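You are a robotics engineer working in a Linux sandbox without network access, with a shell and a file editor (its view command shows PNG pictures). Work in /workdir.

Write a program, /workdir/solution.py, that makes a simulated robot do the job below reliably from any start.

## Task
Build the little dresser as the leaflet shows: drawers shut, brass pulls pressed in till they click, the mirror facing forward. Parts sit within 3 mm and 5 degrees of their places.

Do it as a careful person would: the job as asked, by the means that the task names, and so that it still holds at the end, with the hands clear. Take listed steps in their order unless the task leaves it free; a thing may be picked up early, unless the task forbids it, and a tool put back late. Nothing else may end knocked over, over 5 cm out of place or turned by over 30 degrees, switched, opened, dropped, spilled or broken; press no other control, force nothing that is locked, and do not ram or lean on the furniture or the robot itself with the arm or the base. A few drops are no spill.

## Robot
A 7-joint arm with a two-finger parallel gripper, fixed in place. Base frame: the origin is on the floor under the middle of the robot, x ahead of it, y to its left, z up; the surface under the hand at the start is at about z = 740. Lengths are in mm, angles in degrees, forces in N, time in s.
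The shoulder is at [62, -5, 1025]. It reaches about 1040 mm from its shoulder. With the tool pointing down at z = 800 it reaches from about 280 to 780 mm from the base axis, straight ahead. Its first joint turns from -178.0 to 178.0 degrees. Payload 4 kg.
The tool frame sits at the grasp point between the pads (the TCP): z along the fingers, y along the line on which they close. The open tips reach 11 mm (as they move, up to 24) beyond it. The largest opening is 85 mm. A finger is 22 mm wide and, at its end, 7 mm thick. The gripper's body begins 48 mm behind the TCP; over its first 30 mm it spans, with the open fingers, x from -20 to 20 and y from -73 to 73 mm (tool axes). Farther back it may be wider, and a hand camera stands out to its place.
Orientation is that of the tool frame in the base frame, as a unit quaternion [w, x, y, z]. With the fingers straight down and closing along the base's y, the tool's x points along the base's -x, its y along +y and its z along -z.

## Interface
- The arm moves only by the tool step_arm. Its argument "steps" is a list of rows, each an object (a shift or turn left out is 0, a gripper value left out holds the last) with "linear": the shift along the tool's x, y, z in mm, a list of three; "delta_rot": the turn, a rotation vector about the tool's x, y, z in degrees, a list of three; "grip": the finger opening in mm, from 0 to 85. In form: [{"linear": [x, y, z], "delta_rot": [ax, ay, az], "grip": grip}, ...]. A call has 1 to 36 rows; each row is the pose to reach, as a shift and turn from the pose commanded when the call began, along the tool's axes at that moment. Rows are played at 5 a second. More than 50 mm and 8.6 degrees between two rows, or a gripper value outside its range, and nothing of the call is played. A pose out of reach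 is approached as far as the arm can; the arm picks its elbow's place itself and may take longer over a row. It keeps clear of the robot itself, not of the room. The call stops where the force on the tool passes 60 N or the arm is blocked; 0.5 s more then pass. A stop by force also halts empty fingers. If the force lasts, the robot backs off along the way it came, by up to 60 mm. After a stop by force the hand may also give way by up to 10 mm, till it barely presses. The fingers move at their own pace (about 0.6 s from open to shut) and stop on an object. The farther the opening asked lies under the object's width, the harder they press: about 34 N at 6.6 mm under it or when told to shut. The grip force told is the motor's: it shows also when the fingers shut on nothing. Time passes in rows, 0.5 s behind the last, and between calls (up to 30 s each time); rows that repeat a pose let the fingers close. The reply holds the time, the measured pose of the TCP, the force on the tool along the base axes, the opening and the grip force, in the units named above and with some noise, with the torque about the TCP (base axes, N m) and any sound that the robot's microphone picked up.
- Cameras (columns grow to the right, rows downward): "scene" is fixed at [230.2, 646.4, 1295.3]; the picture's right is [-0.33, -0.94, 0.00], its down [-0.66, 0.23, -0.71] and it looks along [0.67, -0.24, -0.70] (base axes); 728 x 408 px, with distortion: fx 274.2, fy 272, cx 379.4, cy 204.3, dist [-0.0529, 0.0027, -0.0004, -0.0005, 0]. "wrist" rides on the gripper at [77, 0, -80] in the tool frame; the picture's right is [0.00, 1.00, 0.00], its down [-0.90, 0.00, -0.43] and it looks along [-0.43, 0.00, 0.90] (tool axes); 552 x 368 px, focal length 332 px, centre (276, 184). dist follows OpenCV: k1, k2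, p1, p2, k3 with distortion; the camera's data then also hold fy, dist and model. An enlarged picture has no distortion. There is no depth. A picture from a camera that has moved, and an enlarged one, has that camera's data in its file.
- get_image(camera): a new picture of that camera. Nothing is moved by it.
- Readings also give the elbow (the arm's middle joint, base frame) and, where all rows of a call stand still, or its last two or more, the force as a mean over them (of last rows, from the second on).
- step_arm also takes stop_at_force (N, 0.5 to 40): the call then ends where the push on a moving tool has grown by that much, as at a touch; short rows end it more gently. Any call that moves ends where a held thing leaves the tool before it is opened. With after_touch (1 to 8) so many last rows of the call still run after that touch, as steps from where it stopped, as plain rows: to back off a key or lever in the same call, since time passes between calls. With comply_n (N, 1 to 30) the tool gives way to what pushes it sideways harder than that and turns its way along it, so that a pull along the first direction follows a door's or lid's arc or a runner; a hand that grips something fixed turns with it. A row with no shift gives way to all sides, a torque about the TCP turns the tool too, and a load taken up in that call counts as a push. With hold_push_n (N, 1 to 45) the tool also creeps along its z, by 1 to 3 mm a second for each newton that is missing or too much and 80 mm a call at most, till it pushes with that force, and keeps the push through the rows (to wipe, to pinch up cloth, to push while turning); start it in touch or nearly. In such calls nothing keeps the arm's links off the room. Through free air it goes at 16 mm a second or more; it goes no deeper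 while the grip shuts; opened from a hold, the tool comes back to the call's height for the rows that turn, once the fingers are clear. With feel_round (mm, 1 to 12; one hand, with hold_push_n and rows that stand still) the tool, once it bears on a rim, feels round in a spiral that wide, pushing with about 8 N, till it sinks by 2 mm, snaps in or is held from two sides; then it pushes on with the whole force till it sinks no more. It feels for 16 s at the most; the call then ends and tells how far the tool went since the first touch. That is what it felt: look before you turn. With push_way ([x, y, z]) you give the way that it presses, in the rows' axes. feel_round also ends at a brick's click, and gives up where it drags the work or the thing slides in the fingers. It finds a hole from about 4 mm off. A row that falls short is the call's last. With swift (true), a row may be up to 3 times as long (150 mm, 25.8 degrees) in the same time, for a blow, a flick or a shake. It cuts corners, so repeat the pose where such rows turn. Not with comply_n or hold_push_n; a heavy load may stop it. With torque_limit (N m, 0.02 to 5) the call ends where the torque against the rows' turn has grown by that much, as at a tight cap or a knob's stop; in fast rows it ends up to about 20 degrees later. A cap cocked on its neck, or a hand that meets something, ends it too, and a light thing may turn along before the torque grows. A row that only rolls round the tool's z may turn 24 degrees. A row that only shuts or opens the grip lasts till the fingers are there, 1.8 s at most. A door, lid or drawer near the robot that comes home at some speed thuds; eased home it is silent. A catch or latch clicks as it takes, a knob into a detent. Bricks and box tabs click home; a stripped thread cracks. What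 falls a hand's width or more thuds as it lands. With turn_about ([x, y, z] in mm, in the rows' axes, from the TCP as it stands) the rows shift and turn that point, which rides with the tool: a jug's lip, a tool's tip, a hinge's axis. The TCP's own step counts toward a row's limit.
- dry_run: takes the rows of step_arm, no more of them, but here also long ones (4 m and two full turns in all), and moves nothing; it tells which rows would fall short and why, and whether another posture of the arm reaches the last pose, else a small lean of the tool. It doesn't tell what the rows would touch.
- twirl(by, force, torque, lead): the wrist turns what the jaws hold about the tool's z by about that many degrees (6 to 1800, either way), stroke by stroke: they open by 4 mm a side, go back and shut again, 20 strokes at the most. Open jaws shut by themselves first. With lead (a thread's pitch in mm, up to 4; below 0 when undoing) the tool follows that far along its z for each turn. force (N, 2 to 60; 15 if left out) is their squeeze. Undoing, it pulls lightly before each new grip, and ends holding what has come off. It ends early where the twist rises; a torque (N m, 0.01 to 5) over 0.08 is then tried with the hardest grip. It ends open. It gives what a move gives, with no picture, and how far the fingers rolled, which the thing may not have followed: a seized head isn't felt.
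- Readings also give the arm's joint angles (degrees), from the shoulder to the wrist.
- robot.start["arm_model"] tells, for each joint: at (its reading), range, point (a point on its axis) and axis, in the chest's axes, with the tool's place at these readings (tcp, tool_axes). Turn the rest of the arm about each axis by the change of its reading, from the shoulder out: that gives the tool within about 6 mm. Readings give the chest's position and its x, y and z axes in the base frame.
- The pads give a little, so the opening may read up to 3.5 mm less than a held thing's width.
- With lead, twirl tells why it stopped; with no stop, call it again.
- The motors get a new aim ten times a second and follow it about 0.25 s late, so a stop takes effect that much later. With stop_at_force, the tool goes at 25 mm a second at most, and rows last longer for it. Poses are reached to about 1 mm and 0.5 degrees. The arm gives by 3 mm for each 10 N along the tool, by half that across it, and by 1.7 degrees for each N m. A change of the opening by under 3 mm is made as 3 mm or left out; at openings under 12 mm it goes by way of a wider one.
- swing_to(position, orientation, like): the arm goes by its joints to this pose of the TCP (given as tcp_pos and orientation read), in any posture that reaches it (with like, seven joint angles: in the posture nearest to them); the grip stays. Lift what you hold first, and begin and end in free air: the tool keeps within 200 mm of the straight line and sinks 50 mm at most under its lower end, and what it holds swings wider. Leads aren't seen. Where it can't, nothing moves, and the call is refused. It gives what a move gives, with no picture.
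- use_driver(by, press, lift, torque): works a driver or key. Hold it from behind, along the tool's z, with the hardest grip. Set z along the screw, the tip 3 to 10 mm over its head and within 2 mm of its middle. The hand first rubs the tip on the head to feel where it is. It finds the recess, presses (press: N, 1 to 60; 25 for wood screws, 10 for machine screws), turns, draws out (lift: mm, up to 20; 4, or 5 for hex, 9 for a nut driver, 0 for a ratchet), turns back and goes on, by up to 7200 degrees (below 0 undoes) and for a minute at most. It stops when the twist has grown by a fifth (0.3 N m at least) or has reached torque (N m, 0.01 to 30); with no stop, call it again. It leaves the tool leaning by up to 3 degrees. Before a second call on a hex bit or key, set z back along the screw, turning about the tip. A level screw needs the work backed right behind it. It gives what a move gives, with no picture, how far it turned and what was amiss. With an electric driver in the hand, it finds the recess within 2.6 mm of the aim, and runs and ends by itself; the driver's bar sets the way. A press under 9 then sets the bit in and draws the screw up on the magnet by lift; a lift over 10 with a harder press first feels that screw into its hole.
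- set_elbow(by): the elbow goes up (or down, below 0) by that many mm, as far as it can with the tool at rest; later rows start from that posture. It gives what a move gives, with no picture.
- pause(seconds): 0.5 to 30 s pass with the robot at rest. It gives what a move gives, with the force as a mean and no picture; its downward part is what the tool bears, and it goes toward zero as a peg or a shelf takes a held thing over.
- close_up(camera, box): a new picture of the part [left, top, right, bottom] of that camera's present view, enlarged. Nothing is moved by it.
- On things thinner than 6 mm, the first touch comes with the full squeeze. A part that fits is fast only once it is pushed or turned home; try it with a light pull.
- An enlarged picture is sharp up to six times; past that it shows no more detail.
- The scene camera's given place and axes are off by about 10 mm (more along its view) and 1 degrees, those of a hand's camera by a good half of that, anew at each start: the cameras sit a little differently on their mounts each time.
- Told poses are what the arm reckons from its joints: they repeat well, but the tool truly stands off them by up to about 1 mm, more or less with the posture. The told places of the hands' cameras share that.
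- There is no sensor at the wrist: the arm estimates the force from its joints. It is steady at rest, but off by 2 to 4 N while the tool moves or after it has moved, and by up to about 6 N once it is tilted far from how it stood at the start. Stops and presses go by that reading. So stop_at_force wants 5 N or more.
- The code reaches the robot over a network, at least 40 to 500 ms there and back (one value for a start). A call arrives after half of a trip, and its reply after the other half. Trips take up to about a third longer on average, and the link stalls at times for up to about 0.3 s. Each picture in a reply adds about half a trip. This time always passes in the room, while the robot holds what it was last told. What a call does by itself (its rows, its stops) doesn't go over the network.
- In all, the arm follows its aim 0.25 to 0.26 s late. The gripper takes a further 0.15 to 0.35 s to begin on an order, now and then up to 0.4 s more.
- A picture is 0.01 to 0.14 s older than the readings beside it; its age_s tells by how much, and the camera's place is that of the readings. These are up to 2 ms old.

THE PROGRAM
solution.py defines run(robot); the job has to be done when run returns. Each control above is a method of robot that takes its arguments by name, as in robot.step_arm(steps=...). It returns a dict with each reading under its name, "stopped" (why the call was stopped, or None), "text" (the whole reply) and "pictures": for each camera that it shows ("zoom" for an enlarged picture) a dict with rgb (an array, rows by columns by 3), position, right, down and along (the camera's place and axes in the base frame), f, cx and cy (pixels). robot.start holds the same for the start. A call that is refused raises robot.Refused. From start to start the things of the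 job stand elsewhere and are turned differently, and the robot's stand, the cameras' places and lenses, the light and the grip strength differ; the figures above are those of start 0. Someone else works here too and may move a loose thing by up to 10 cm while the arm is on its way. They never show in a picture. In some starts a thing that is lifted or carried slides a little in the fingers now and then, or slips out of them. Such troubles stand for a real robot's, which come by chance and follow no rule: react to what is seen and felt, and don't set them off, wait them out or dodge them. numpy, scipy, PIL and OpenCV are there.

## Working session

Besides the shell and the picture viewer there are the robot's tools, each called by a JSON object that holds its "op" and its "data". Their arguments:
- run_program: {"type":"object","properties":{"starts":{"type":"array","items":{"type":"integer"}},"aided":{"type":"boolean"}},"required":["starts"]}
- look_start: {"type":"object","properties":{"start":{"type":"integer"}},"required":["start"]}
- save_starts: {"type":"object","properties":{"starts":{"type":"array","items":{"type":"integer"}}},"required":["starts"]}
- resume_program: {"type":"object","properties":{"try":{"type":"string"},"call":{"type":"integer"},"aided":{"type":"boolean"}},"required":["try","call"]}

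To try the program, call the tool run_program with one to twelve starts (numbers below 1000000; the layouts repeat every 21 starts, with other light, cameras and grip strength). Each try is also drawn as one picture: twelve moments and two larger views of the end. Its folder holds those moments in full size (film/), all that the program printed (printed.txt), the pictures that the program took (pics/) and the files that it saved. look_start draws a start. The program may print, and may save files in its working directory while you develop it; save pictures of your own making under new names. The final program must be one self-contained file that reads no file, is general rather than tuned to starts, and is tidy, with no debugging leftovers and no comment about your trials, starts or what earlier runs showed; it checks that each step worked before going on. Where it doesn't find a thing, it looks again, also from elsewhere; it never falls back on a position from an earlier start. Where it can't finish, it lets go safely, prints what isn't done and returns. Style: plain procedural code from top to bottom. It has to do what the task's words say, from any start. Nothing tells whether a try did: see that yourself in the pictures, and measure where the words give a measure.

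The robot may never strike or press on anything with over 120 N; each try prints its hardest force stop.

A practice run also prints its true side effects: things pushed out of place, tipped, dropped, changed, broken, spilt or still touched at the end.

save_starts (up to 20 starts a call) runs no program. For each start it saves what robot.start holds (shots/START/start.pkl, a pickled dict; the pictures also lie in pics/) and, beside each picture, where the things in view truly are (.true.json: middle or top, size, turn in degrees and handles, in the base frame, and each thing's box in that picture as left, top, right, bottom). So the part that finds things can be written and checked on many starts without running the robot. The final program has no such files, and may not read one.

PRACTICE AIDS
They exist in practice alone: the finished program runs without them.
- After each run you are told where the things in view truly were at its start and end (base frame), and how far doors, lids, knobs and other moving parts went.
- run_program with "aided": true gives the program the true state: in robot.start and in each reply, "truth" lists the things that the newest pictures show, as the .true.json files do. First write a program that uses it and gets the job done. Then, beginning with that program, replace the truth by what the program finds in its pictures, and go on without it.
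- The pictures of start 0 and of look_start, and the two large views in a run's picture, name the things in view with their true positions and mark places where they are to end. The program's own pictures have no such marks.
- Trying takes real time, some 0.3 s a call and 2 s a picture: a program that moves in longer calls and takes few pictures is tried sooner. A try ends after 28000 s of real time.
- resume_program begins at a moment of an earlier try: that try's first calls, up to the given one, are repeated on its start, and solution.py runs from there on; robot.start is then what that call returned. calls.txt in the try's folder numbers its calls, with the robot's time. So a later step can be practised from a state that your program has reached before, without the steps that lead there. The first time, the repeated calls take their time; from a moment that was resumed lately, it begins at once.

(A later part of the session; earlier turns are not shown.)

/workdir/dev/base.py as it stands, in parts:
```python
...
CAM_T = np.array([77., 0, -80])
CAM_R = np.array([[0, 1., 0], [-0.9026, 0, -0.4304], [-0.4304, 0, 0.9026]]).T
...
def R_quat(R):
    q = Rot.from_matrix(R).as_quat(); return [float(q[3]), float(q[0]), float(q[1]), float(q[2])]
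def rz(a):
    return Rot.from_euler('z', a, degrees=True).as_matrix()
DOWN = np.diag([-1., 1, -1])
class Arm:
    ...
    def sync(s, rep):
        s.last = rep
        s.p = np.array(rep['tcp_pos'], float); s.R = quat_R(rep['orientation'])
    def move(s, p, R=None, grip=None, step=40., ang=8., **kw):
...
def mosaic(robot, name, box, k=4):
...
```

View /workdir/runs/005_start0/leaflet2.png

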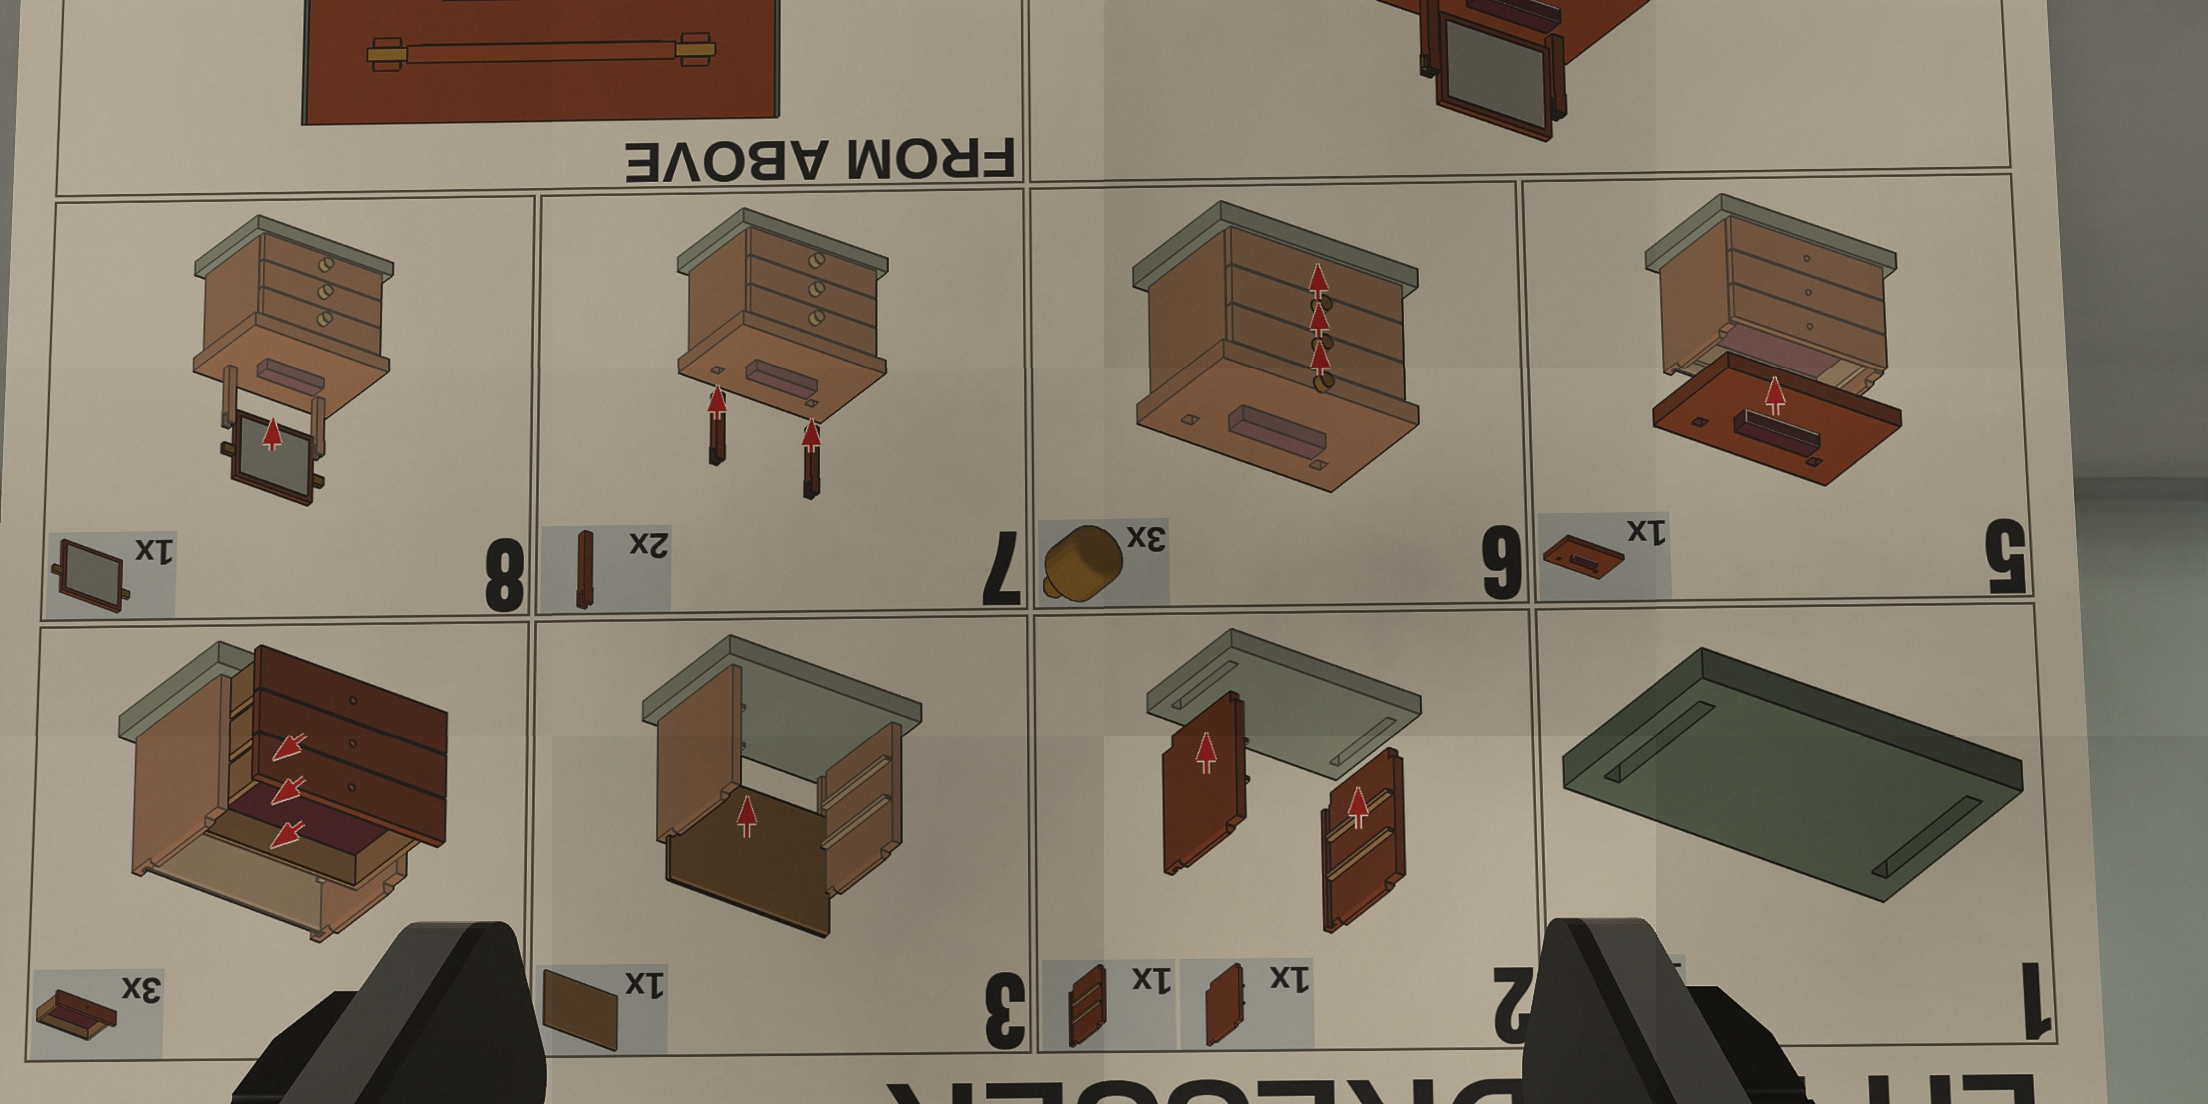

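```bash
cd /workdir && cat > dev/grid.py <<'E'
import sys, cv2, numpy as np
out=sys.argv[1]; ncol=int(sys.argv[2]); sc=float(sys.argv[3]); fs=sys.argv[4:]
ims=[cv2.imread(f) for f in fs]
h,w=ims[0].shape[:2]; w=int(w*sc); h=int(h*sc)
res=[]
for f,im in zip(fs,ims):
    k=min(w/im.shape[1],h/im.shape[0]); t=cv2.resize(im,None,fx=k,fy=k,interpolation=cv2.INTER_AREA)
    c=np.zeros((h,w,3),np.uint8); t=t[:h,:w]; c[:t.shape[0],:t.shape[1]]=t
    cv2.putText(c,f.split('/')[-1][:-4],(4,16),0,0.55,(0,255,255),1); res.append(c)
while len(res)%ncol: res.append(np.zeros((h,w,3),np.uint8))
cv2.imwrite(out,np.vstack([np.hstack(res[i:i+ncol]) for i in range(0,len(res),ncol)]))
E
cd runs/006_start0 && python3 ../../dev/grid.py ../../dev/g1.png 2 0.85 pulls.png posts.png drawer.png drawer_b.png && python3 ../../dev/grid.py ../../dev/g2.png 2 0.85 plinth.png plinth_b.png top_b.png rack_c.png
```

```text
(no output)
```

View /workdir/dev/g1.png

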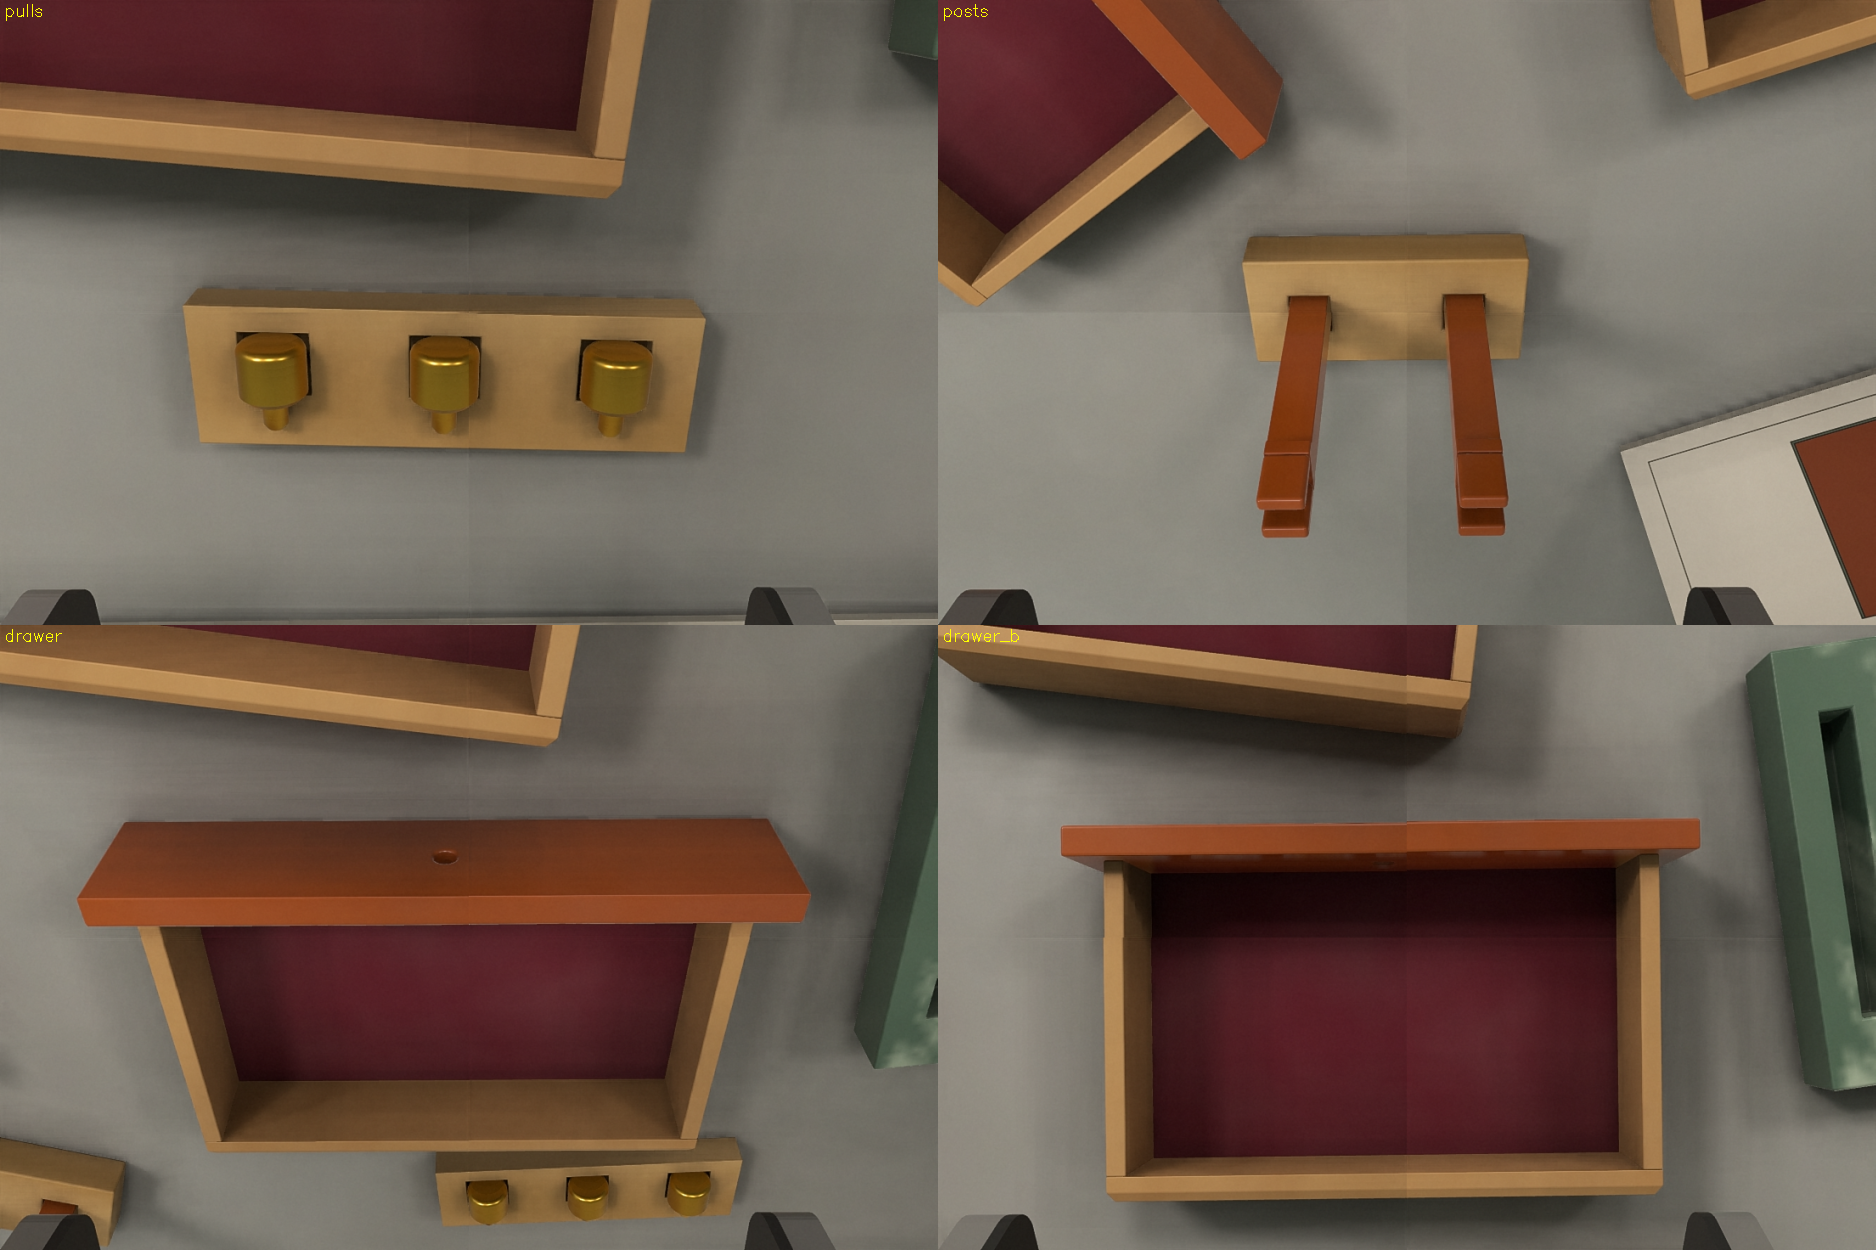

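View /workdir/dev/g2.png

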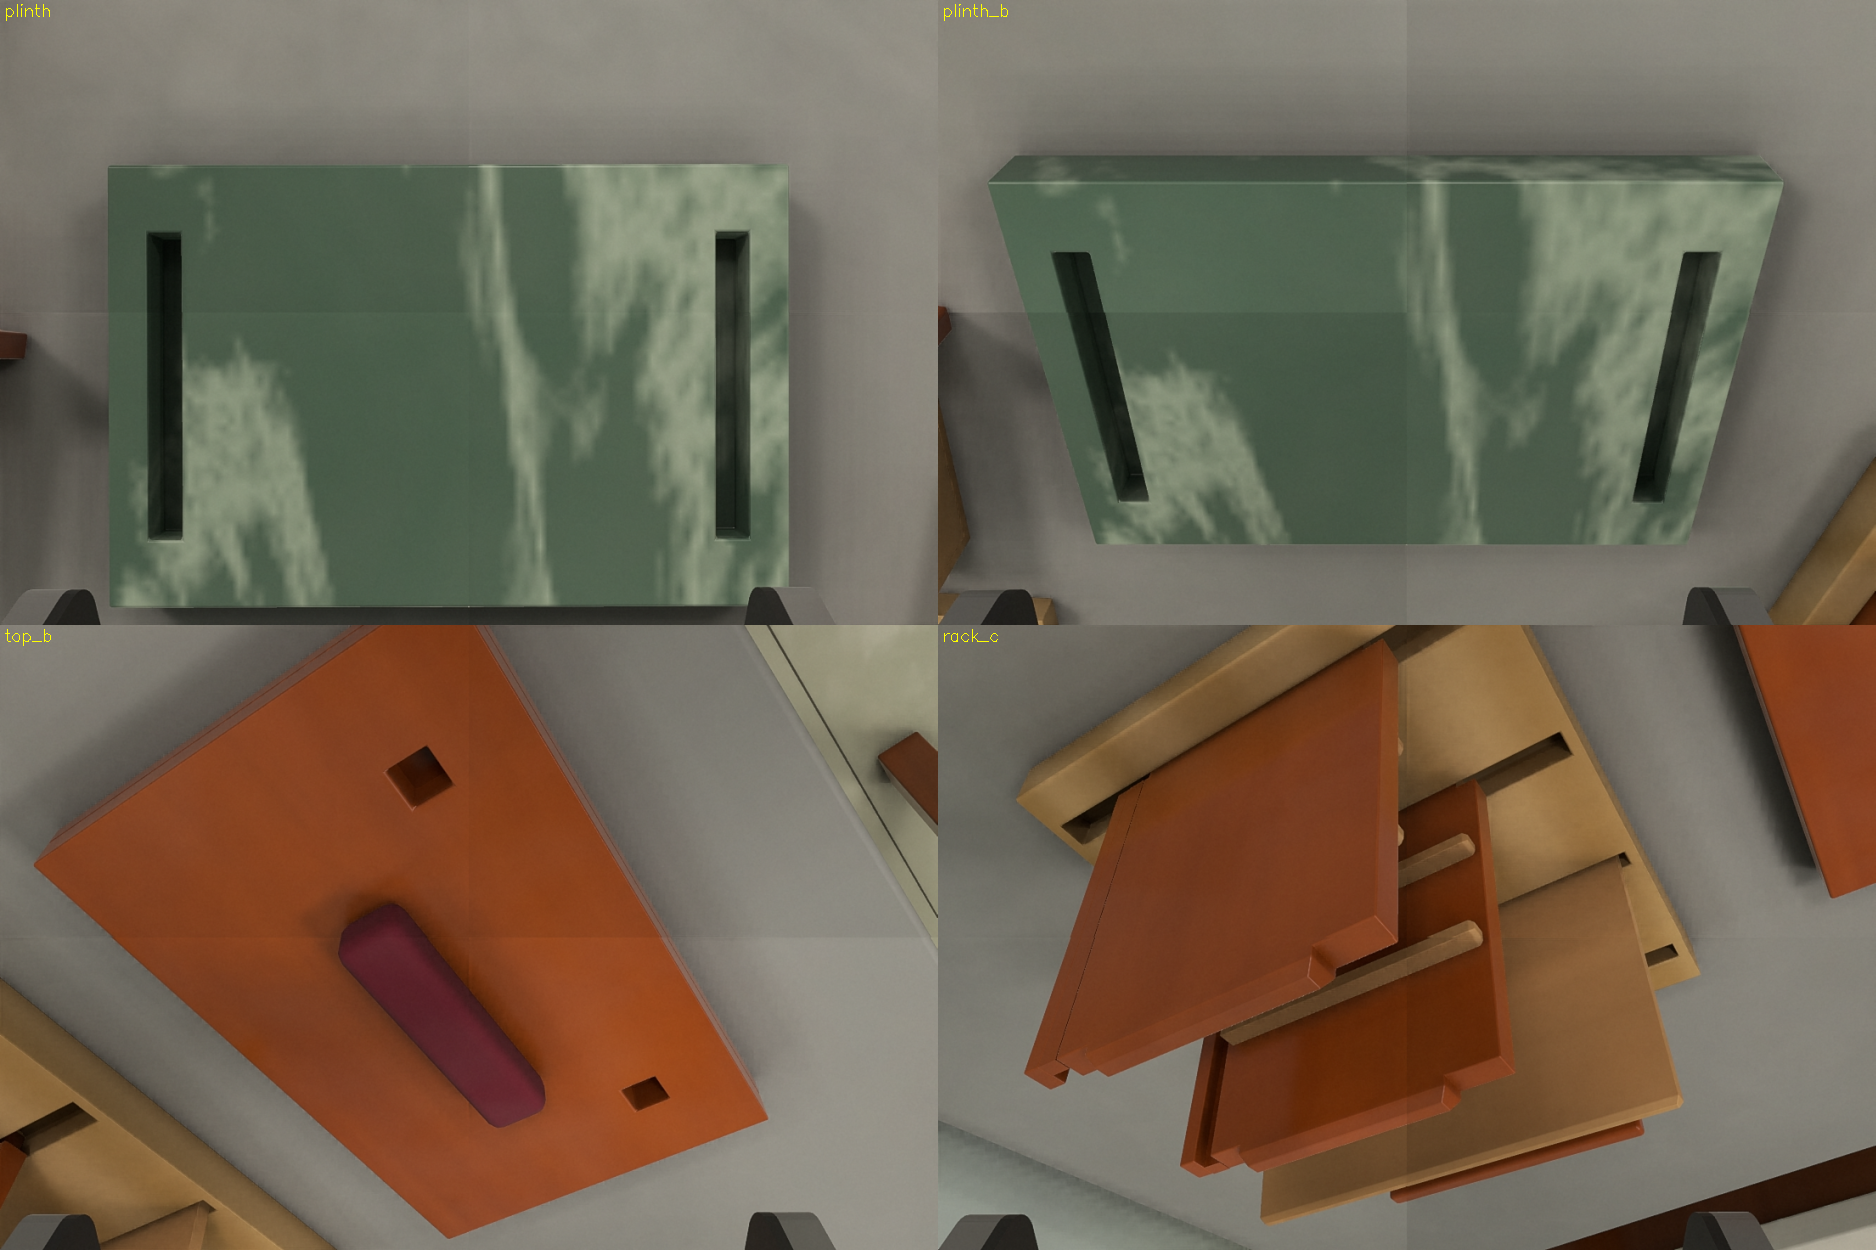

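```bash
cd /workdir && cat > dev/kin.py <<'E'

class Kin:
    def __init__(s, start):
        m = start['arm_model']
        s.at = np.array(m['at'], float); s.rng = np.array(m['range'], float)
        C = np.array(start['chest axes'], float).T; o = np.array(start['chest position'], float)
        s.pt = np.array(m['point']) @ C.T + o
        s.ax = np.array(m['axis']) @ C.T; s.ax /= np.linalg.norm(s.ax, axis=1)[:, None]
        s.tcp = C @ np.array(m['tcp']) + o
        s.R0 = C @ np.array(m['tool_axes']).T
        s.K = np.array([[[0, -a[2], a[1]], [a[2], 0, -a[0]], [-a[1], a[0], 0]] for a in s.ax])
        s.K2 = s.K @ s.K
    def fk(s, q):
        d = np.radians(np.asarray(q) - s.at)
        Rs = np.eye(3) + np.sin(d)[:, None, None] * s.K + (1 - np.cos(d))[:, None, None] * s.K2
        R = np.eye(3); t = np.zeros(3); P = np.empty((7, 3)); A = np.empty((7, 3))
        for i in range(7):
            P[i] = R @ s.pt[i] + t; A[i] = R @ s.ax[i]
            R = R @ Rs[i]; t = P[i] - R @ s.pt[i]
        return R @ s.tcp + t, R @ s.R0, P, A
    def ik(s, p, R, q0, iters=60):
        q = np.array(q0, float)
        mid = s.rng.mean(1); half = (s.rng[:, 1] - s.rng[:, 0]) / 2
        for it in range(iters):
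            x, Rx, P, A = s.fk(q)
            e = np.r_[(p - x) / 300, Rot.from_matrix(R @ Rx.T).as_rotvec()]
            J = np.r_[np.cross(A, x - P).T / 300, A.T]
            Ji = J.T @ np.linalg.inv(J @ J.T + 1e-4 * np.eye(6))
            over = np.maximum(np.abs(q - mid) - (half - 35), 0) * np.sign(q - mid)
            gz = np.r_[np.cross(A[:3], P[3] - P[:3])[:, 2], 0, 0, 0, 0] / 400
            g = -over / 35 + 0.8 * gz
            dq = Ji @ e + 0.4 * (g - Ji @ (J @ g)) * (it < iters - 6)
            dq *= min(1, 0.4 / (np.abs(dq).max() + 1e-9))
            q = np.clip(q + np.degrees(dq), s.rng[:, 0] + 1, s.rng[:, 1] - 1)
        x, Rx, P, A = s.fk(q)
        err = np.linalg.norm(p - x) + 5 * np.degrees(Rot.from_matrix(R @ Rx.T).magnitude())
        return q, err, (half - np.abs(q - mid)).min(), P[3][2]
    def best(s, p, R):
        az = np.degrees(np.arctan2(p[1], p[0] - 60))
        out = []
        for j7 in (-120, 0, 120):
            q, err, m, ez = s.ik(p, R, [az, 30, 0, 90, 0, 60, j7])
            out.append((err > 1, -min(m, 30) - ez / 20, q, err, m, ez))
        out.sort(key=lambda t: t[:2])
        return out[0][2:]
E
cat > dev/t_kin.py <<'E'
exec(open('dev/base.py').read()); exec(open('dev/kin.py').read())
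np.set_printoptions(precision=1,suppress=True,linewidth=150)
import time
d=pickle.load(open('shots/0/start.pkl','rb')); k=Kin(d)
for s in range(8):
    e=pickle.load(open(f'shots/{s}/start.pkl','rb'))
    x,R,P,A=k.fk(e['joint angles']); print(x-e['tcp_pos'], P[3]-e['elbow'])
x,R,P,A=k.fk(np.zeros(7)); print(x,R,P,A)
t=time.time()
for yaw in range(0,360,30):
    print(yaw,*k.best(np.array([500,0,800.]),rz(yaw)@DOWN))
print(time.time()-t)
E
python3 dev/t_kin.py
```

```text
[-0.7 -0.2 -0.1] [-0.2 -0.2  0.1]
[0.5 0.  0.6] [-0.   0.1 -0.3]
[-0.2  0.   0.3] [-0.4  0.5 -0.3]
[-0.1  0.5  0.3] [-0.4 -0.  -0. ]
[-0.2 -0.2  0.1] [-0.3 -0.6  0.2]
[-0.  -0.3 -0. ] [-0.5  0.2 -0.2]
[-0.4  0.4 -0.1] [-0.2 -0.3 -0.3]
[-0.   0.4 -0. ] [-0.5  0.4  0. ]
[  59.8    1.3 2069.4] [[-1. -0.  0.]
 [ 0. -1.  0.]
 [ 0.  0.  1.]] [[  59.8    0.   896.4]
 [  59.8   -5.3 1024.8]
 [  59.8  -11.8 1235.2]
 [  59.8   -5.3 1445.5]
 [  59.8    1.1 1653.9]
 [  59.8    1.3 1759.9]
 [  59.8    1.4 1927.3]] [[ 0.  0.  1.]
 [ 0.  1.  0.]
 [-0. -0. -1.]
 [-0.  1. -0.]
 [ 0. -0. -1.]
 [ 0.  1. -0.]
 [-0. -0. -1.]]
0 [  24.8   41.1   37.7  107.5  -35.6   43.7 -147.3] 5.827666282512619e-13 27.728787860197656 1339.1669305729597
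30 [   6.4   36.9    9.6  106.7   -9.5   37.2 -141.1] 2.4367441559070435e-13 33.93409313675289 1360.6668283939653
60 [   0.8   36.8    1.5  106.5   -1.5   36.7 -118.5] 7.837292267996445e-13 38.509139509167795 1361.5541184120946
90 [ -0.2  36.8  -0.1 106.4   0.1  36.7 -89.9] 3.0254182964322336e-13 38.556189347920565 1361.4851542133422
120 [  3.2  36.8   4.9 106.6  -4.9  36.8 -55.4] 6.530047785778166e-13 38.41196248351221 1361.4335354904667
150 [  1.9  36.8   3.  106.5  -3.1  36.8 -27. ] 5.436397845436335e-13 38.458802818273384 1361.552312408577
180 [  0.8  36.8   1.5 106.5  -1.5  36.7   1.5] 2.0543750324073143e-13 38.496821890018325 1361.5772775103233
210 [ -0.2  36.8  -0.1 106.5   0.1  36.7  30.1] 1.5506406061469799e-13 38.53487264034956 1361.525206651185
240 [  3.2  36.8   4.9 106.6  -4.9  36.8  64.6] 8.571460441942145e-13 38.387259879008525 1361.4797525218391
270 [  1.9  36.8   3.  106.6  -3.1  36.7  93. ] 4.978288731487349e-13 38.43744190893695 1361.5924151482277
300 [  0.8  36.8   1.5 106.5  -1.5  36.7 121.5] 5.070115932667573e-13 38.48450008494436 1361.6004288446045
330 [ -6.5  37.4  -9.3 106.2   9.4  37.1 141.6] 5.129504760708209e-13 33.39548653729625 1359.5372440553774
0.4468042850494385
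```

```bash
cd /workdir && cat > dev/e4.py <<'E'
import time
def go(a, k, p, R, safe=1030):
    p = np.array(p, float)
    if a.p[2] < safe - 1: a.move([a.p[0], a.p[1], safe])
    hi = np.array([p[0], p[1], max(p[2], safe)])
    q, err, m, ez = k.best(hi, R)
    t = time.time()
    try:
        rep = a.r.swing_to(position=hi.tolist(), orientation=R_quat(R), like=q.tolist())
    except a.r.Refused as e:
        print('refused', e, hi, q, err); return False
    a.sync(rep)
    print('swing', q.round(), round(err, 1), rep['joint angles'], np.round(a.p - hi, 1), rep['time'], rep['stopped'])
    a.move(p, R)
    return True

def campose(at, az, el, dist, flip=False):
    at = np.array(at, float)
    d = np.array([np.cos(np.radians(az)) * np.cos(np.radians(el)), np.sin(np.radians(az)) * np.cos(np.radians(el)), -np.sin(np.radians(el))])
    x = np.array([-np.sin(np.radians(az)), np.cos(np.radians(az)), 0]) * (-1 if flip else 1)
    R = np.c_[x, np.cross(d, x), d] @ CAM_R.T
    return at - dist * d - R @ CAM_T, R

def run(robot):
    a = Arm(robot); k = Kin(robot.start)
    cam = robot.start['pictures']['scene']
    print(cam['position'])
    go(a, k, [300, 400, 980], rz(-60) @ DOWN, 980)
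    robot.get_image(camera='scene')
    for tgt in ([55, 502, 900], [55, 502, 980], [55, 502, 1100], [55, 502, 1250], [55, 502, 1290]):
        d = a.R.T @ (np.array(tgt) - a.p)
        r = robot.dry_run(steps=[{'linear': d.tolist()}])
        print(tgt, r['text'], {x: r[x] for x in r if x != 'truth'})
    # look up at the scene camera
    p, R = campose(cam['position'], 140, -10, 550, flip=True)
    print(p)
    go(a, k, p, R)
    robot.get_image(camera='wrist'); robot.get_image(camera='scene')
    c = cam['position'] + cam['along'] * 420 + [0, 0, 30]
    for yaw in (0, 90, 180):
        go(a, k, c, rz(yaw) @ DOWN)
        robot.get_image(camera='scene')
E
cat dev/base.py dev/kin.py dev/e4.py > solution.py
```

```text
(no output)
```

{"op": "run_program", "data": {"starts": [3], "aided": true}}

```text
start 3: the program ran to its end; ended at 43 s after 23 calls; force stops 0; side effects: none; picture: runs/007_start3/film.png
truly, at the start (base frame, mm): dresser plinth middle [249.0, 360.0, 751.0], turned -146.0 degrees; left dresser side middle [222.0, 691.0, 821.0], turned -46.0 degrees; right dresser side middle [262.0, 650.0, 821.0], turned -46.0 degrees; back panel middle [171.0, 741.0, 810.0], turned 44.0 degrees; little drawer middle [359.0, 176.0, 760.0], turned -44.0 degrees; little drawer middle [492.0, 297.0, 760.0], turned -47.0 degrees; little drawer middle [619.0, 68.0, 760.0], turned -150.0 degrees; dresser top middle [63.0, 507.0, 758.0], turned 140.0 degrees; mirror post middle [615.0, 385.0, 793.0], turned -53.0 degrees; mirror post middle [645.0, 345.0, 793.0], turned -53.0 degrees; framed mirror middle [129.0, 784.0, 796.0], turned 44.0 degrees; brass pull middle [498.0, 497.0, 755.0], turned -52.0 degrees; brass pull middle [523.0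, 465.0, 755.0], turned -52.0 degrees; brass pull middle [548.0, 434.0, 755.0], turned -52.0 degrees
truly, at the end (base frame, mm): dresser plinth middle [249.0, 360.0, 751.0], turned -146.0 degrees; left dresser side middle [222.0, 691.0, 821.0], turned -46.0 degrees; right dresser side middle [262.0, 650.0, 821.0], turned -46.0 degrees; back panel middle [171.0, 741.0, 810.0], turned 44.0 degrees; little drawer middle [359.0, 176.0, 760.0], turned -44.0 degrees; little drawer middle [492.0, 297.0, 760.0], turned -47.0 degrees; little drawer middle [619.0, 68.0, 760.0], turned -150.0 degrees; dresser top middle [63.0, 507.0, 758.0], turned 140.0 degrees; mirror post middle [615.0, 385.0, 793.0], turned -53.0 degrees; mirror post middle [645.0, 345.0, 793.0], turned -53.0 degrees; framed mirror middle [129.0, 784.0, 796.0], turned 44.0 degrees; brass pull middle [498.0, 497.0, 755.0], turned -52.0 degrees; brass pull middle [523.0, 465.0, 755.0], turned -52.0 degrees; brass pull middle [548.0, 434.0, 755.0], turned -52.0 degrees; panel rack middle [196.0, 715.0, 750.0], turned -46.0 degrees; knob holder middle [523.0, 465.0, 746.0], turned -52.0 degrees
ry row is in reach', 'every row is in reach': '', 'pictures': {}}
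[55, 502, 980] every row is in reach {'stopped': None, 'text': 'every row is in reach', 'every row is in reach': '', 'pictures': {}}
[55, 502, 1100] every row is in reach {'stopped': None, 'text': 'every row is in reach', 'every row is in reach': '', 'pictures': {}}
[55, 502, 1250] would fall short: row 1 (row 1: joint 6 at its end (1 is at the shoulder); short by 34.0 mm and 0.0 degrees; no clear posture reaches the last pose from here; it does with the tool turned by [13.0, 7.0, 0.0] degrees about the base axes) {'stopped': None, 'text': 'would fall short: row 1 (row 1: joint 6 at its end (1 is at the shoulder); short by 34.0 mm and 0.0 degrees; no clear posture reaches the last pose from here; it does with the tool turned by [13.0, 7.0, 0.0] degrees about the base axes)', 'would fall short': 'row 1 (row 1: joint 6 at its end (1 is at the shoulder); short by 34.0 mm and 0.0 degrees; no clear posture reaches the last pose from here; it does with the tool turned by [13.0, 7.0, 0.0] degrees about the base axes)', 'pictures': {}}
[55, 502, 1290] would fall short: row 1 (row 1: joint 6 at its end (1 is at the shoulder); short by 77.0 mm and 0.0 degrees; no clear posture reaches the last pose from here; it does with the tool turned by [26.0, 15.0, 0.0] degrees about the base axes) {'stopped': None, 'text': 'would fall short: row 1 (row 1: joint 6 at its end (1 is at the shoulder); short by 77.0 mm and 0.0 degrees; no clear posture reaches the last pose from here; it does with the tool turned by [26.0, 15.0, 0.0] degrees about the base axes)', 'would fall short': 'row 1 (row 1: joint 6 at its end (1 is at the shoulder); short by 77.0 mm and 0.0 degrees; no clear posture reaches the last pose from here; it does with the tool turned by [26.0, 15.0, 0.0] degrees about the base axes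)', 'pictures': {}}
[ 385.98290864  225.14018336 1180.05169418]
refused it found no way there; nothing moved [ 385.98290864  225.14018336 1180.05169418] [-22.74283044  72.41726962 -56.98183733  89.15750849 -54.63806026
 103.60558808 118.54997298] 5.983266843586118e-13
swing [ 76.  42.  -0.  48.   0.  90. 104.] 0.0 [74.7, 42.1, -4.0, 47.7, 2.9, 90.5, 102.1] [ 0.2  0.1 -0.2] 14.4 None
swing [  90.   44.   36.   49.  -24.   93. -154.] 0.0 [89.3, 43.7, 34.3, 48.7, -23.0, 93.0, -154.1] [-0.2  0.6 -0.3] 32.2 None
swing [ 77.  42.   1.  48.  -1.  90. -76.] 0.0 [77.1, 41.8, 2.2, 48.0, -1.5, 90.4, -75.6] [-0.4  0.1  0. ] 40.9 None
```

```bash
cd /workdir && head -5 runs/007_start3/printed.txt | cut -c1-300; ls runs/007_start3/pics; cd runs/007_start3/pics; python3 /workdir/dev/grid.py /workdir/dev/g1.png 2 1.2 $(ls *.png | tail -6)
```

```text
[  55.2  502.7 1291.8]
swing [63. 24.  7. 88. -3. 68. 64.] 0.0 [63.3, 24.7, 6.7, 87.3, -2.9, 68.4, 63.9] [ 0.5  0.2 -0.3] 5.1 None
[55, 502, 900] every row is in reach {'stopped': None, 'text': 'every row is in reach', 'every row is in reach': '', 'pictures': {}}
[55, 502, 980] every row is in reach {'stopped': None, 'text': 'every row is in reach', 'every row is in reach': '', 'pictures': {}}
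[55, 502, 1100] every row is in reach {'stopped': None, 'text': 'every row is in reach', 'every row is in reach': '', 'pictures': {}}
000_scene.json
000_scene.png
000_wrist.json
000_wrist.png
004_scene.json
004_scene.png
012_wrist.json
012_wrist.png
013_scene.json
013_scene.png
016_scene.json
016_scene.png
021_scene.json
021_scene.png
026_scene.json
026_scene.png
```

View /workdir/dev/g1.png

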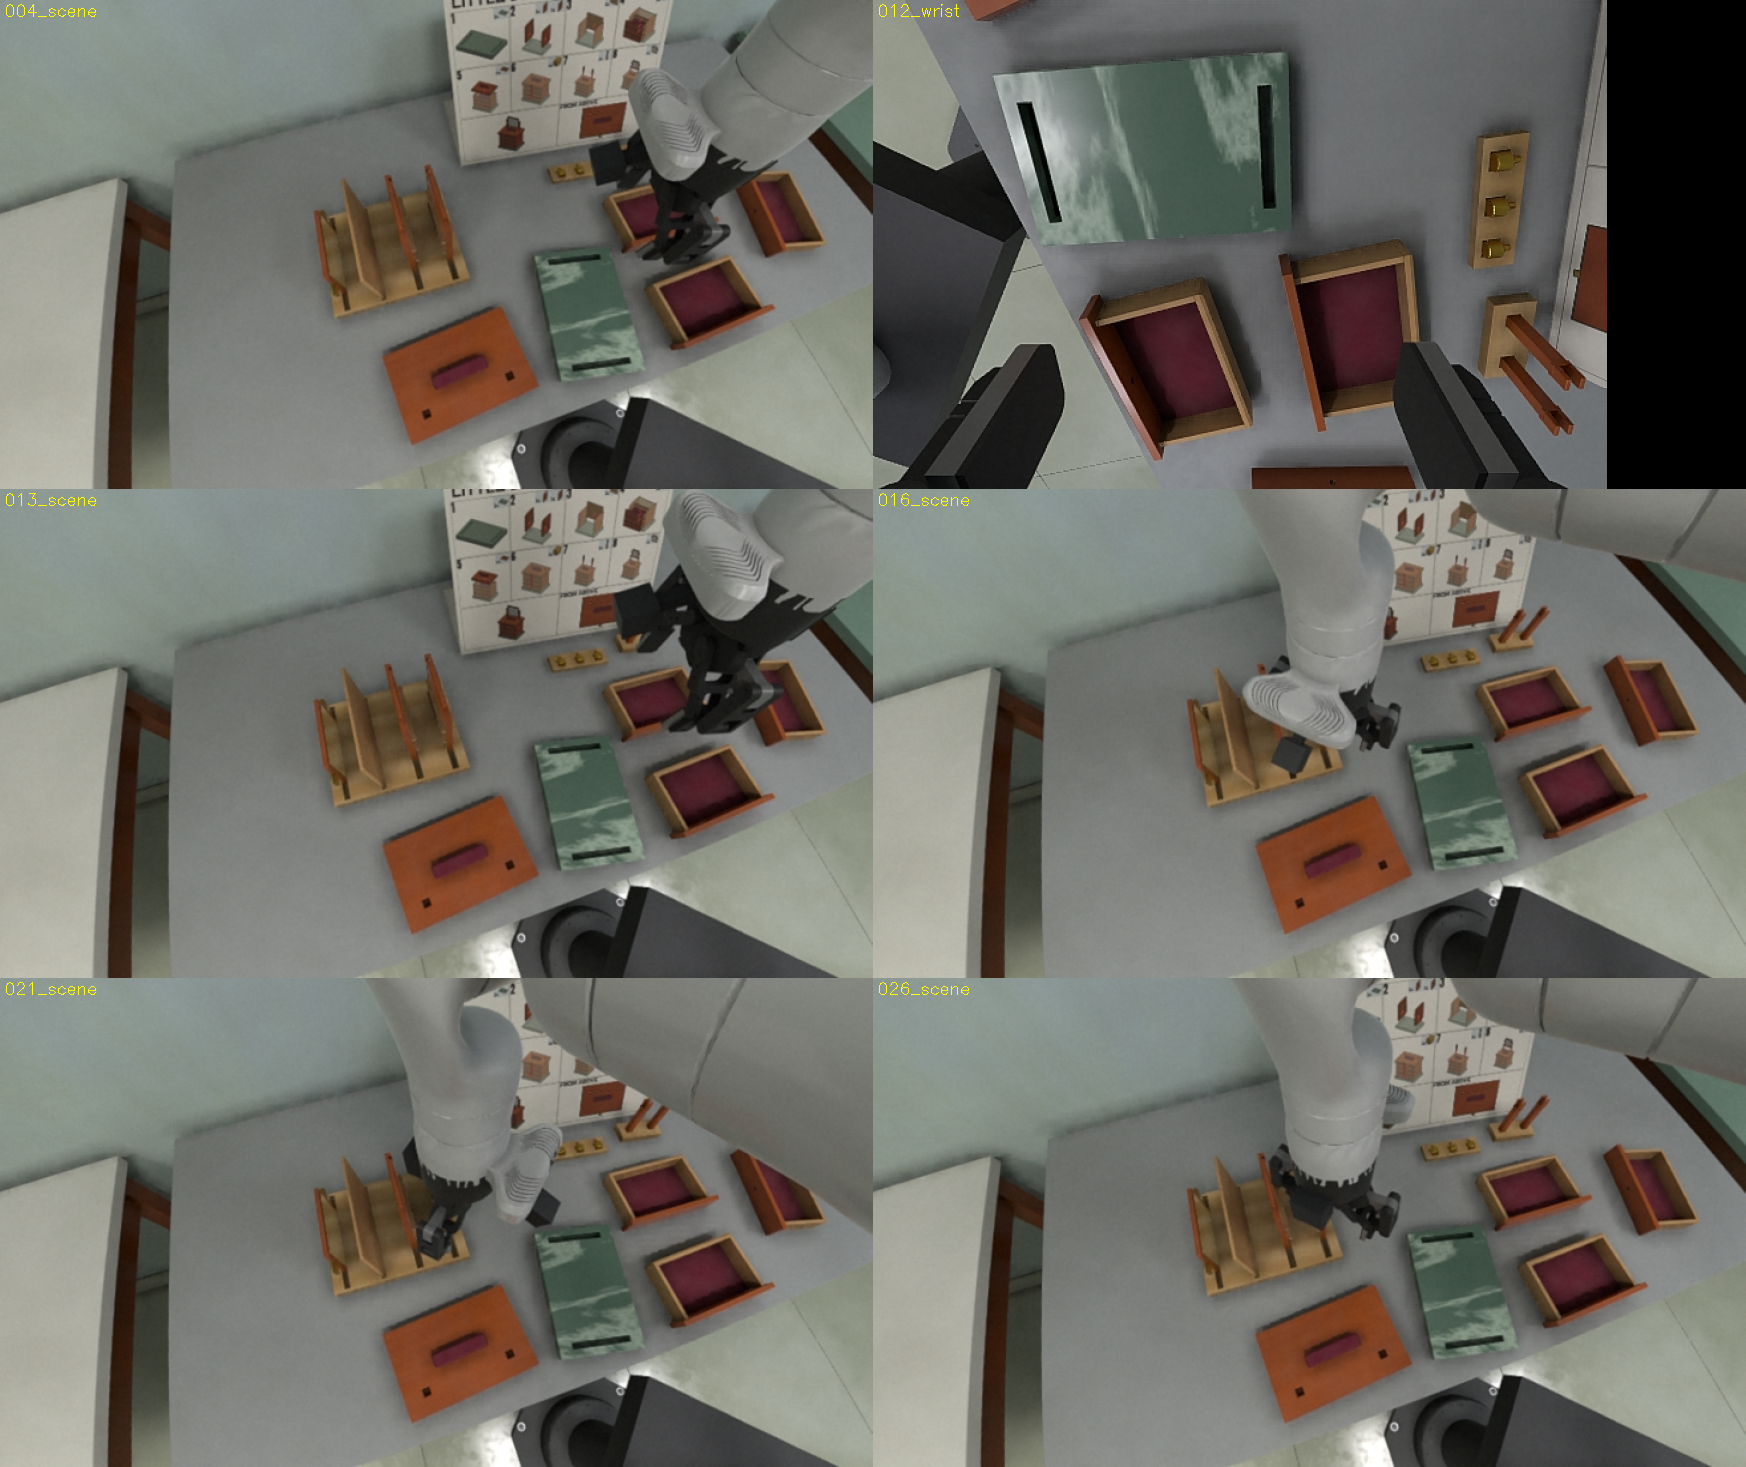

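```bash
cd /workdir && python3 - <<'E'
s=open('dev/e4.py').read()
open('dev/nav.py','w').write(s[:s.index('def run(')])
E
cat > dev/e5.py <<'E'
def shot(a, name, at, size):
    pic = a.r.get_image(camera='wrist')['pictures']['wrist'] if False else None
    c = a.p + a.R @ CAM_T; Rc = a.R @ CAM_R
    v = Rc.T @ (np.array(at) - c)
    u = np.array([276, 184]) + 331.8 * v[:2] / v[2]
    w = min(552, max(92, 331.8 * size / v[2])); h = w / 1.5
    x0 = np.clip(u[0] - w / 2, 0, 552 - w); y0 = np.clip(u[1] - h / 2, 0, 368 - h)
    z = a.r.close_up(camera='wrist', box=[float(x0), float(y0), float(x0 + w), float(y0 + h)])['pictures']['zoom']
    cv2.imwrite(name + '.png', z['rgb'][:, :, ::-1]); pickle.dump(z, open(name + '.pkl', 'wb'))

def view(a, k, name, at, az, el, dist, size, flip=False, mos=False):
    p, R = campose(at, az, el, dist, flip)
    if not go(a, k, p, R, 1000): return
    print(name, np.round(a.p - p, 1))
    if mos: mosaic(a.r, name, (92, 40, 460, 284), 3)
    else: shot(a, name, at, size)

def run(robot):
    a = Arm(robot); k = Kin(robot.start)
    P = [467, 203, 762]
    for i, (az, el, d) in enumerate([(3, 80, 260), (93, 65, 280), (183, 65, 260), (273, 65, 280), (183, 90, 340), (3, 50, 300), (135, 50, 300)]):
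        view(a, k, f'plinth{i}', P, az, el, d, 300)
    S = [588, 426, 830]
    for i, (az, el, d) in enumerate([(-9, 65, 260), (171, 75, 270), (81, 45, 300), (-99, 50, 300), (-30, 40, 300), (20, 40, 300), (171, 55, 250)]):
        view(a, k, f'side{i}', S, az, el, d, 300, mos=True)
    M = [606, 560, 810]
    for i, (az, el, d) in enumerate([(-9, 60, 270), (81, 65, 270), (-60, 50, 270), (-130, 60, 250), (10, 35, 270)]):
        view(a, k, f'mirror{i}', M, az, el, d, 300, mos=True)
    T = [370, 519, 765]
    for i, (az, el, d) in enumerate([(-8, 85, 270), (172, 55, 270), (82, 50, 270)]):
        view(a, k, f'top{i}', T, az, el, d, 300, mos=True)
    Q = [592, -231, 800]
    for i, (az, el, d) in enumerate([(-114, 50, 220), (66, 50, 220), (-24, 75, 220)]):
        view(a, k, f'posts{i}', Q, az, el, d, 130)
    K = [616, 4, 755]
    for i, (az, el, d) in enumerate([(-91, 50, 200), (89, 50, 200), (-1, 90, 220)]):
        view(a, k, f'pulls{i}', K, az, el, d, 130)
    D = [505, -41, 760]
    for i, (az, el, d) in enumerate([(-95, 45, 270), (175, 50, 270), (-5, 40, 270)]):
        view(a, k, f'drawer{i}', D, az, el, d, 300, mos=True)
E
cat dev/base.py dev/kin.py dev/nav.py dev/e5.py > solution.py
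```

```text
(no output)
```

{"op": "run_program", "data": {"starts": [0], "aided": true}}

```text
start 0: the program ran to its end; ended at 259 s after 138 calls; force stops 0; side effects: none; picture: runs/008_start0/film.png
truly, at the start (base frame, mm): dresser plinth middle [467.0, 203.0, 751.0], turned 93.0 degrees; left dresser side middle [592.0, 455.0, 821.0], turned -99.0 degrees; right dresser side middle [584.0, 398.0, 821.0], turned -99.0 degrees; back panel middle [601.0, 526.0, 810.0], turned -9.0 degrees; little drawer middle [344.0, -77.0, 760.0], turned -102.0 degrees; little drawer middle [505.0, -41.0, 760.0], turned -95.0 degrees; little drawer middle [435.0, -302.0, 760.0], turned -168.0 degrees; dresser top middle [370.0, 519.0, 758.0], turned 82.0 degrees; mirror post middle [602.0, -209.0, 793.0], turned -114.0 degrees; mirror post middle [582.0, -254.0, 793.0], turned -114.0 degrees; framed mirror middle [610.0, 585.0, 796.0], turned -9.0 degrees; brass pull middle [617.0, 44.0, 755.0], turned -91.0 degrees; brass pull middle [616.0, 4.0, 755.0], turned -91.0 degrees; brass pull middle [615.0, -36.0, 755.0], turned -91.0 degrees; post holder middle [592.0, -231.0, 748.0], turned -114.0 degrees; knob holder middle [616.0, 4.0, 746.0], turned -91.0 degrees
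truly, at the end (base frame, mm): dresser plinth middle [467.0, 203.0, 751.0], turned 93.0 degrees; left dresser side middle [592.0, 455.0, 821.0], turned -99.0 degrees; right dresser side middle [584.0, 398.0, 821.0], turned -99.0 degrees; back panel middle [601.0, 526.0, 810.0], turned -9.0 degrees; little drawer middle [344.0, -77.0, 760.0], turned -102.0 degrees; little drawer middle [505.0, -41.0, 760.0], turned -95.0 degrees; little drawer middle [435.0, -302.0, 760.0], turned -168.0 degrees; dresser top middle [370.0, 519.0, 758.0], turned 82.0 degrees; mirror post middle [602.0, -209.0, 793.0], turned -114.0 degrees; mirror post middle [582.0, -254.0, 793.0], turned -114.0 degrees; framed mirror middle [610.0, 585.0, 796.0], turned -9.0 degrees; brass pull middle [617.0, 44.0, 755.0], turned -91.0 degrees; brass pull middle [616.0, 4.0, 755.0], turned -91.0 degrees; brass pull middle [615.0, -36.0, 755.0], turned -91.0 degrees; knob holder middle [616.0, 4.0, 746.0], turned -91.0 degrees; post holder middle [592.0, -231.0, 748.0], turned -114.0 degrees
; nothing moved [ 600.08646104  522.66338441 1000.        ] [ 50.700432    77.92922991 -10.54272247   3.          27.57061797
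 113.36266454 174.        ] 388.36668120114837
refused it found no way there; nothing moved [ 566.51402423  628.39171622 1000.        ] [  37.97314701   73.56341657   74.200033      3.          -76.3133576
  104.42282435 -174.        ] 738.039564259812
refused it found no way there; nothing moved [ 632.96857065  592.13989096 1000.        ] [ 42.10389581  92.9768608   24.60379798   3.         -29.56912846
 116.         -29.96088948] 623.2007214136864
swing [ 62.  42.   3.  61.  24.  60. 121.] 0.0 [61.7, 41.7, 1.6, 61.2, 24.7, 59.9, 120.0] [ 0.3  0.3 -0.1] 137.6 None
mirror4 [-0.7 -0.6  0.3]
swing [ 47.  57.  -9.  26. -11. 107. 117.] 0.0 [47.2, 57.6, -8.1, 25.7, -11.2, 107.2, 117.3] [-0.1  0.2 -0.4] 143.6 None
top0 [ 0.5 -0.   0.6]
swing [ 49.  56.  -1.  26.  -7. 103. -59.] 0.0 [49.9, 55.7, 0.8, 26.2, -8.8, 103.2, -58.7] [-0.5 -0.1  0.3] 156.1 None
top1 [ 0.6 -0.3 -0.2]
swing [  59.   24.   10.   87.  -14.   58. -141.] 0.0 [59.6, 23.7, 11.9, 87.1, -14.9, 58.1, -140.4] [-0.5  0.3  0.4] 164.3 None
top2 [ 0.1 -0.6 -1. ]
swing [-10.  42.   4.  55.  12.  86.  78.] 0.0 [-10.1, 41.9, 3.4, 55.0, 11.8, 85.9, 77.6] [0.2 0.  0. ] 179.3 None
posts0 [-0.3 -0.1 -0.4]
swing [-35.  42.   1.  55. -15.  86. -77.] 0.0 [-34.5, 41.7, 3.0, 55.6, -16.3, 86.3, -75.3] [-0.5 -0.1  0.1] 190.7 None
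posts1 [-0.2  0.3 -0.8]
swing [ -12.   53.   43.   38.  -31.  107. -167.] 0.0 [-12.1, 53.5, 41.7, 37.0, -30.5, 107.1, -167.6] [ 0.3 -0.1 -0.1] 198.9 None
posts2 [ 0.1 -0.2 -0. ]
swing [12. 38.  1. 62. 13. 83. 76.] 0.0 [11.3, 38.1, -0.7, 62.3, 14.8, 83.0, 75.0] [-0.5  0.2 -0.5] 214.7 None
pulls0 [-0.2  0.3  0.6]
swing [ -9.  37.   4.  64. -17.  82. -76.] 0.0 [-8.1, 37.2, 6.0, 64.0, -18.0, 82.3, -75.1] [-0.3  0.3 -0.2] 226.4 None
pulls1 [ 0.2 -0.1  0.1]
refused it found no way there; nothing moved [ 651.06285894    3.38797552 1000.        ] [ -0.42671159  67.8299475  -11.49245095   5.77521188  10.79087782
 116.         174.        ] 138.93316201627434
swing [22. 27.  6. 83. 16. 78. 64.] 0.0 [20.7, 26.9, 3.8, 83.2, 16.7, 77.9, 63.2] [ 0.1  0.2 -0.2] 237.7 None
drawer0 [-0.2  0.   0.2]
swing [-5. 44.  1. 52. -0. 99.  1.] 0.0 [-4.4, 43.5, 2.2, 52.0, -1.3, 98.9, 1.2] [ 0.5 -0.2 -0.4] 244.9 None
drawer1 [-0.9 -0.  -0.3]
swing [ -81.  -16.  -58.  127.  -31.   41. -144.] 0.0 [-79.3, -15.5, -56.9, 127.2, -30.6, 40.7, -144.2] [-0.1  0.1 -0.4] 256.2 None
drawer2 [-0.3 -0.5  0.6]
```

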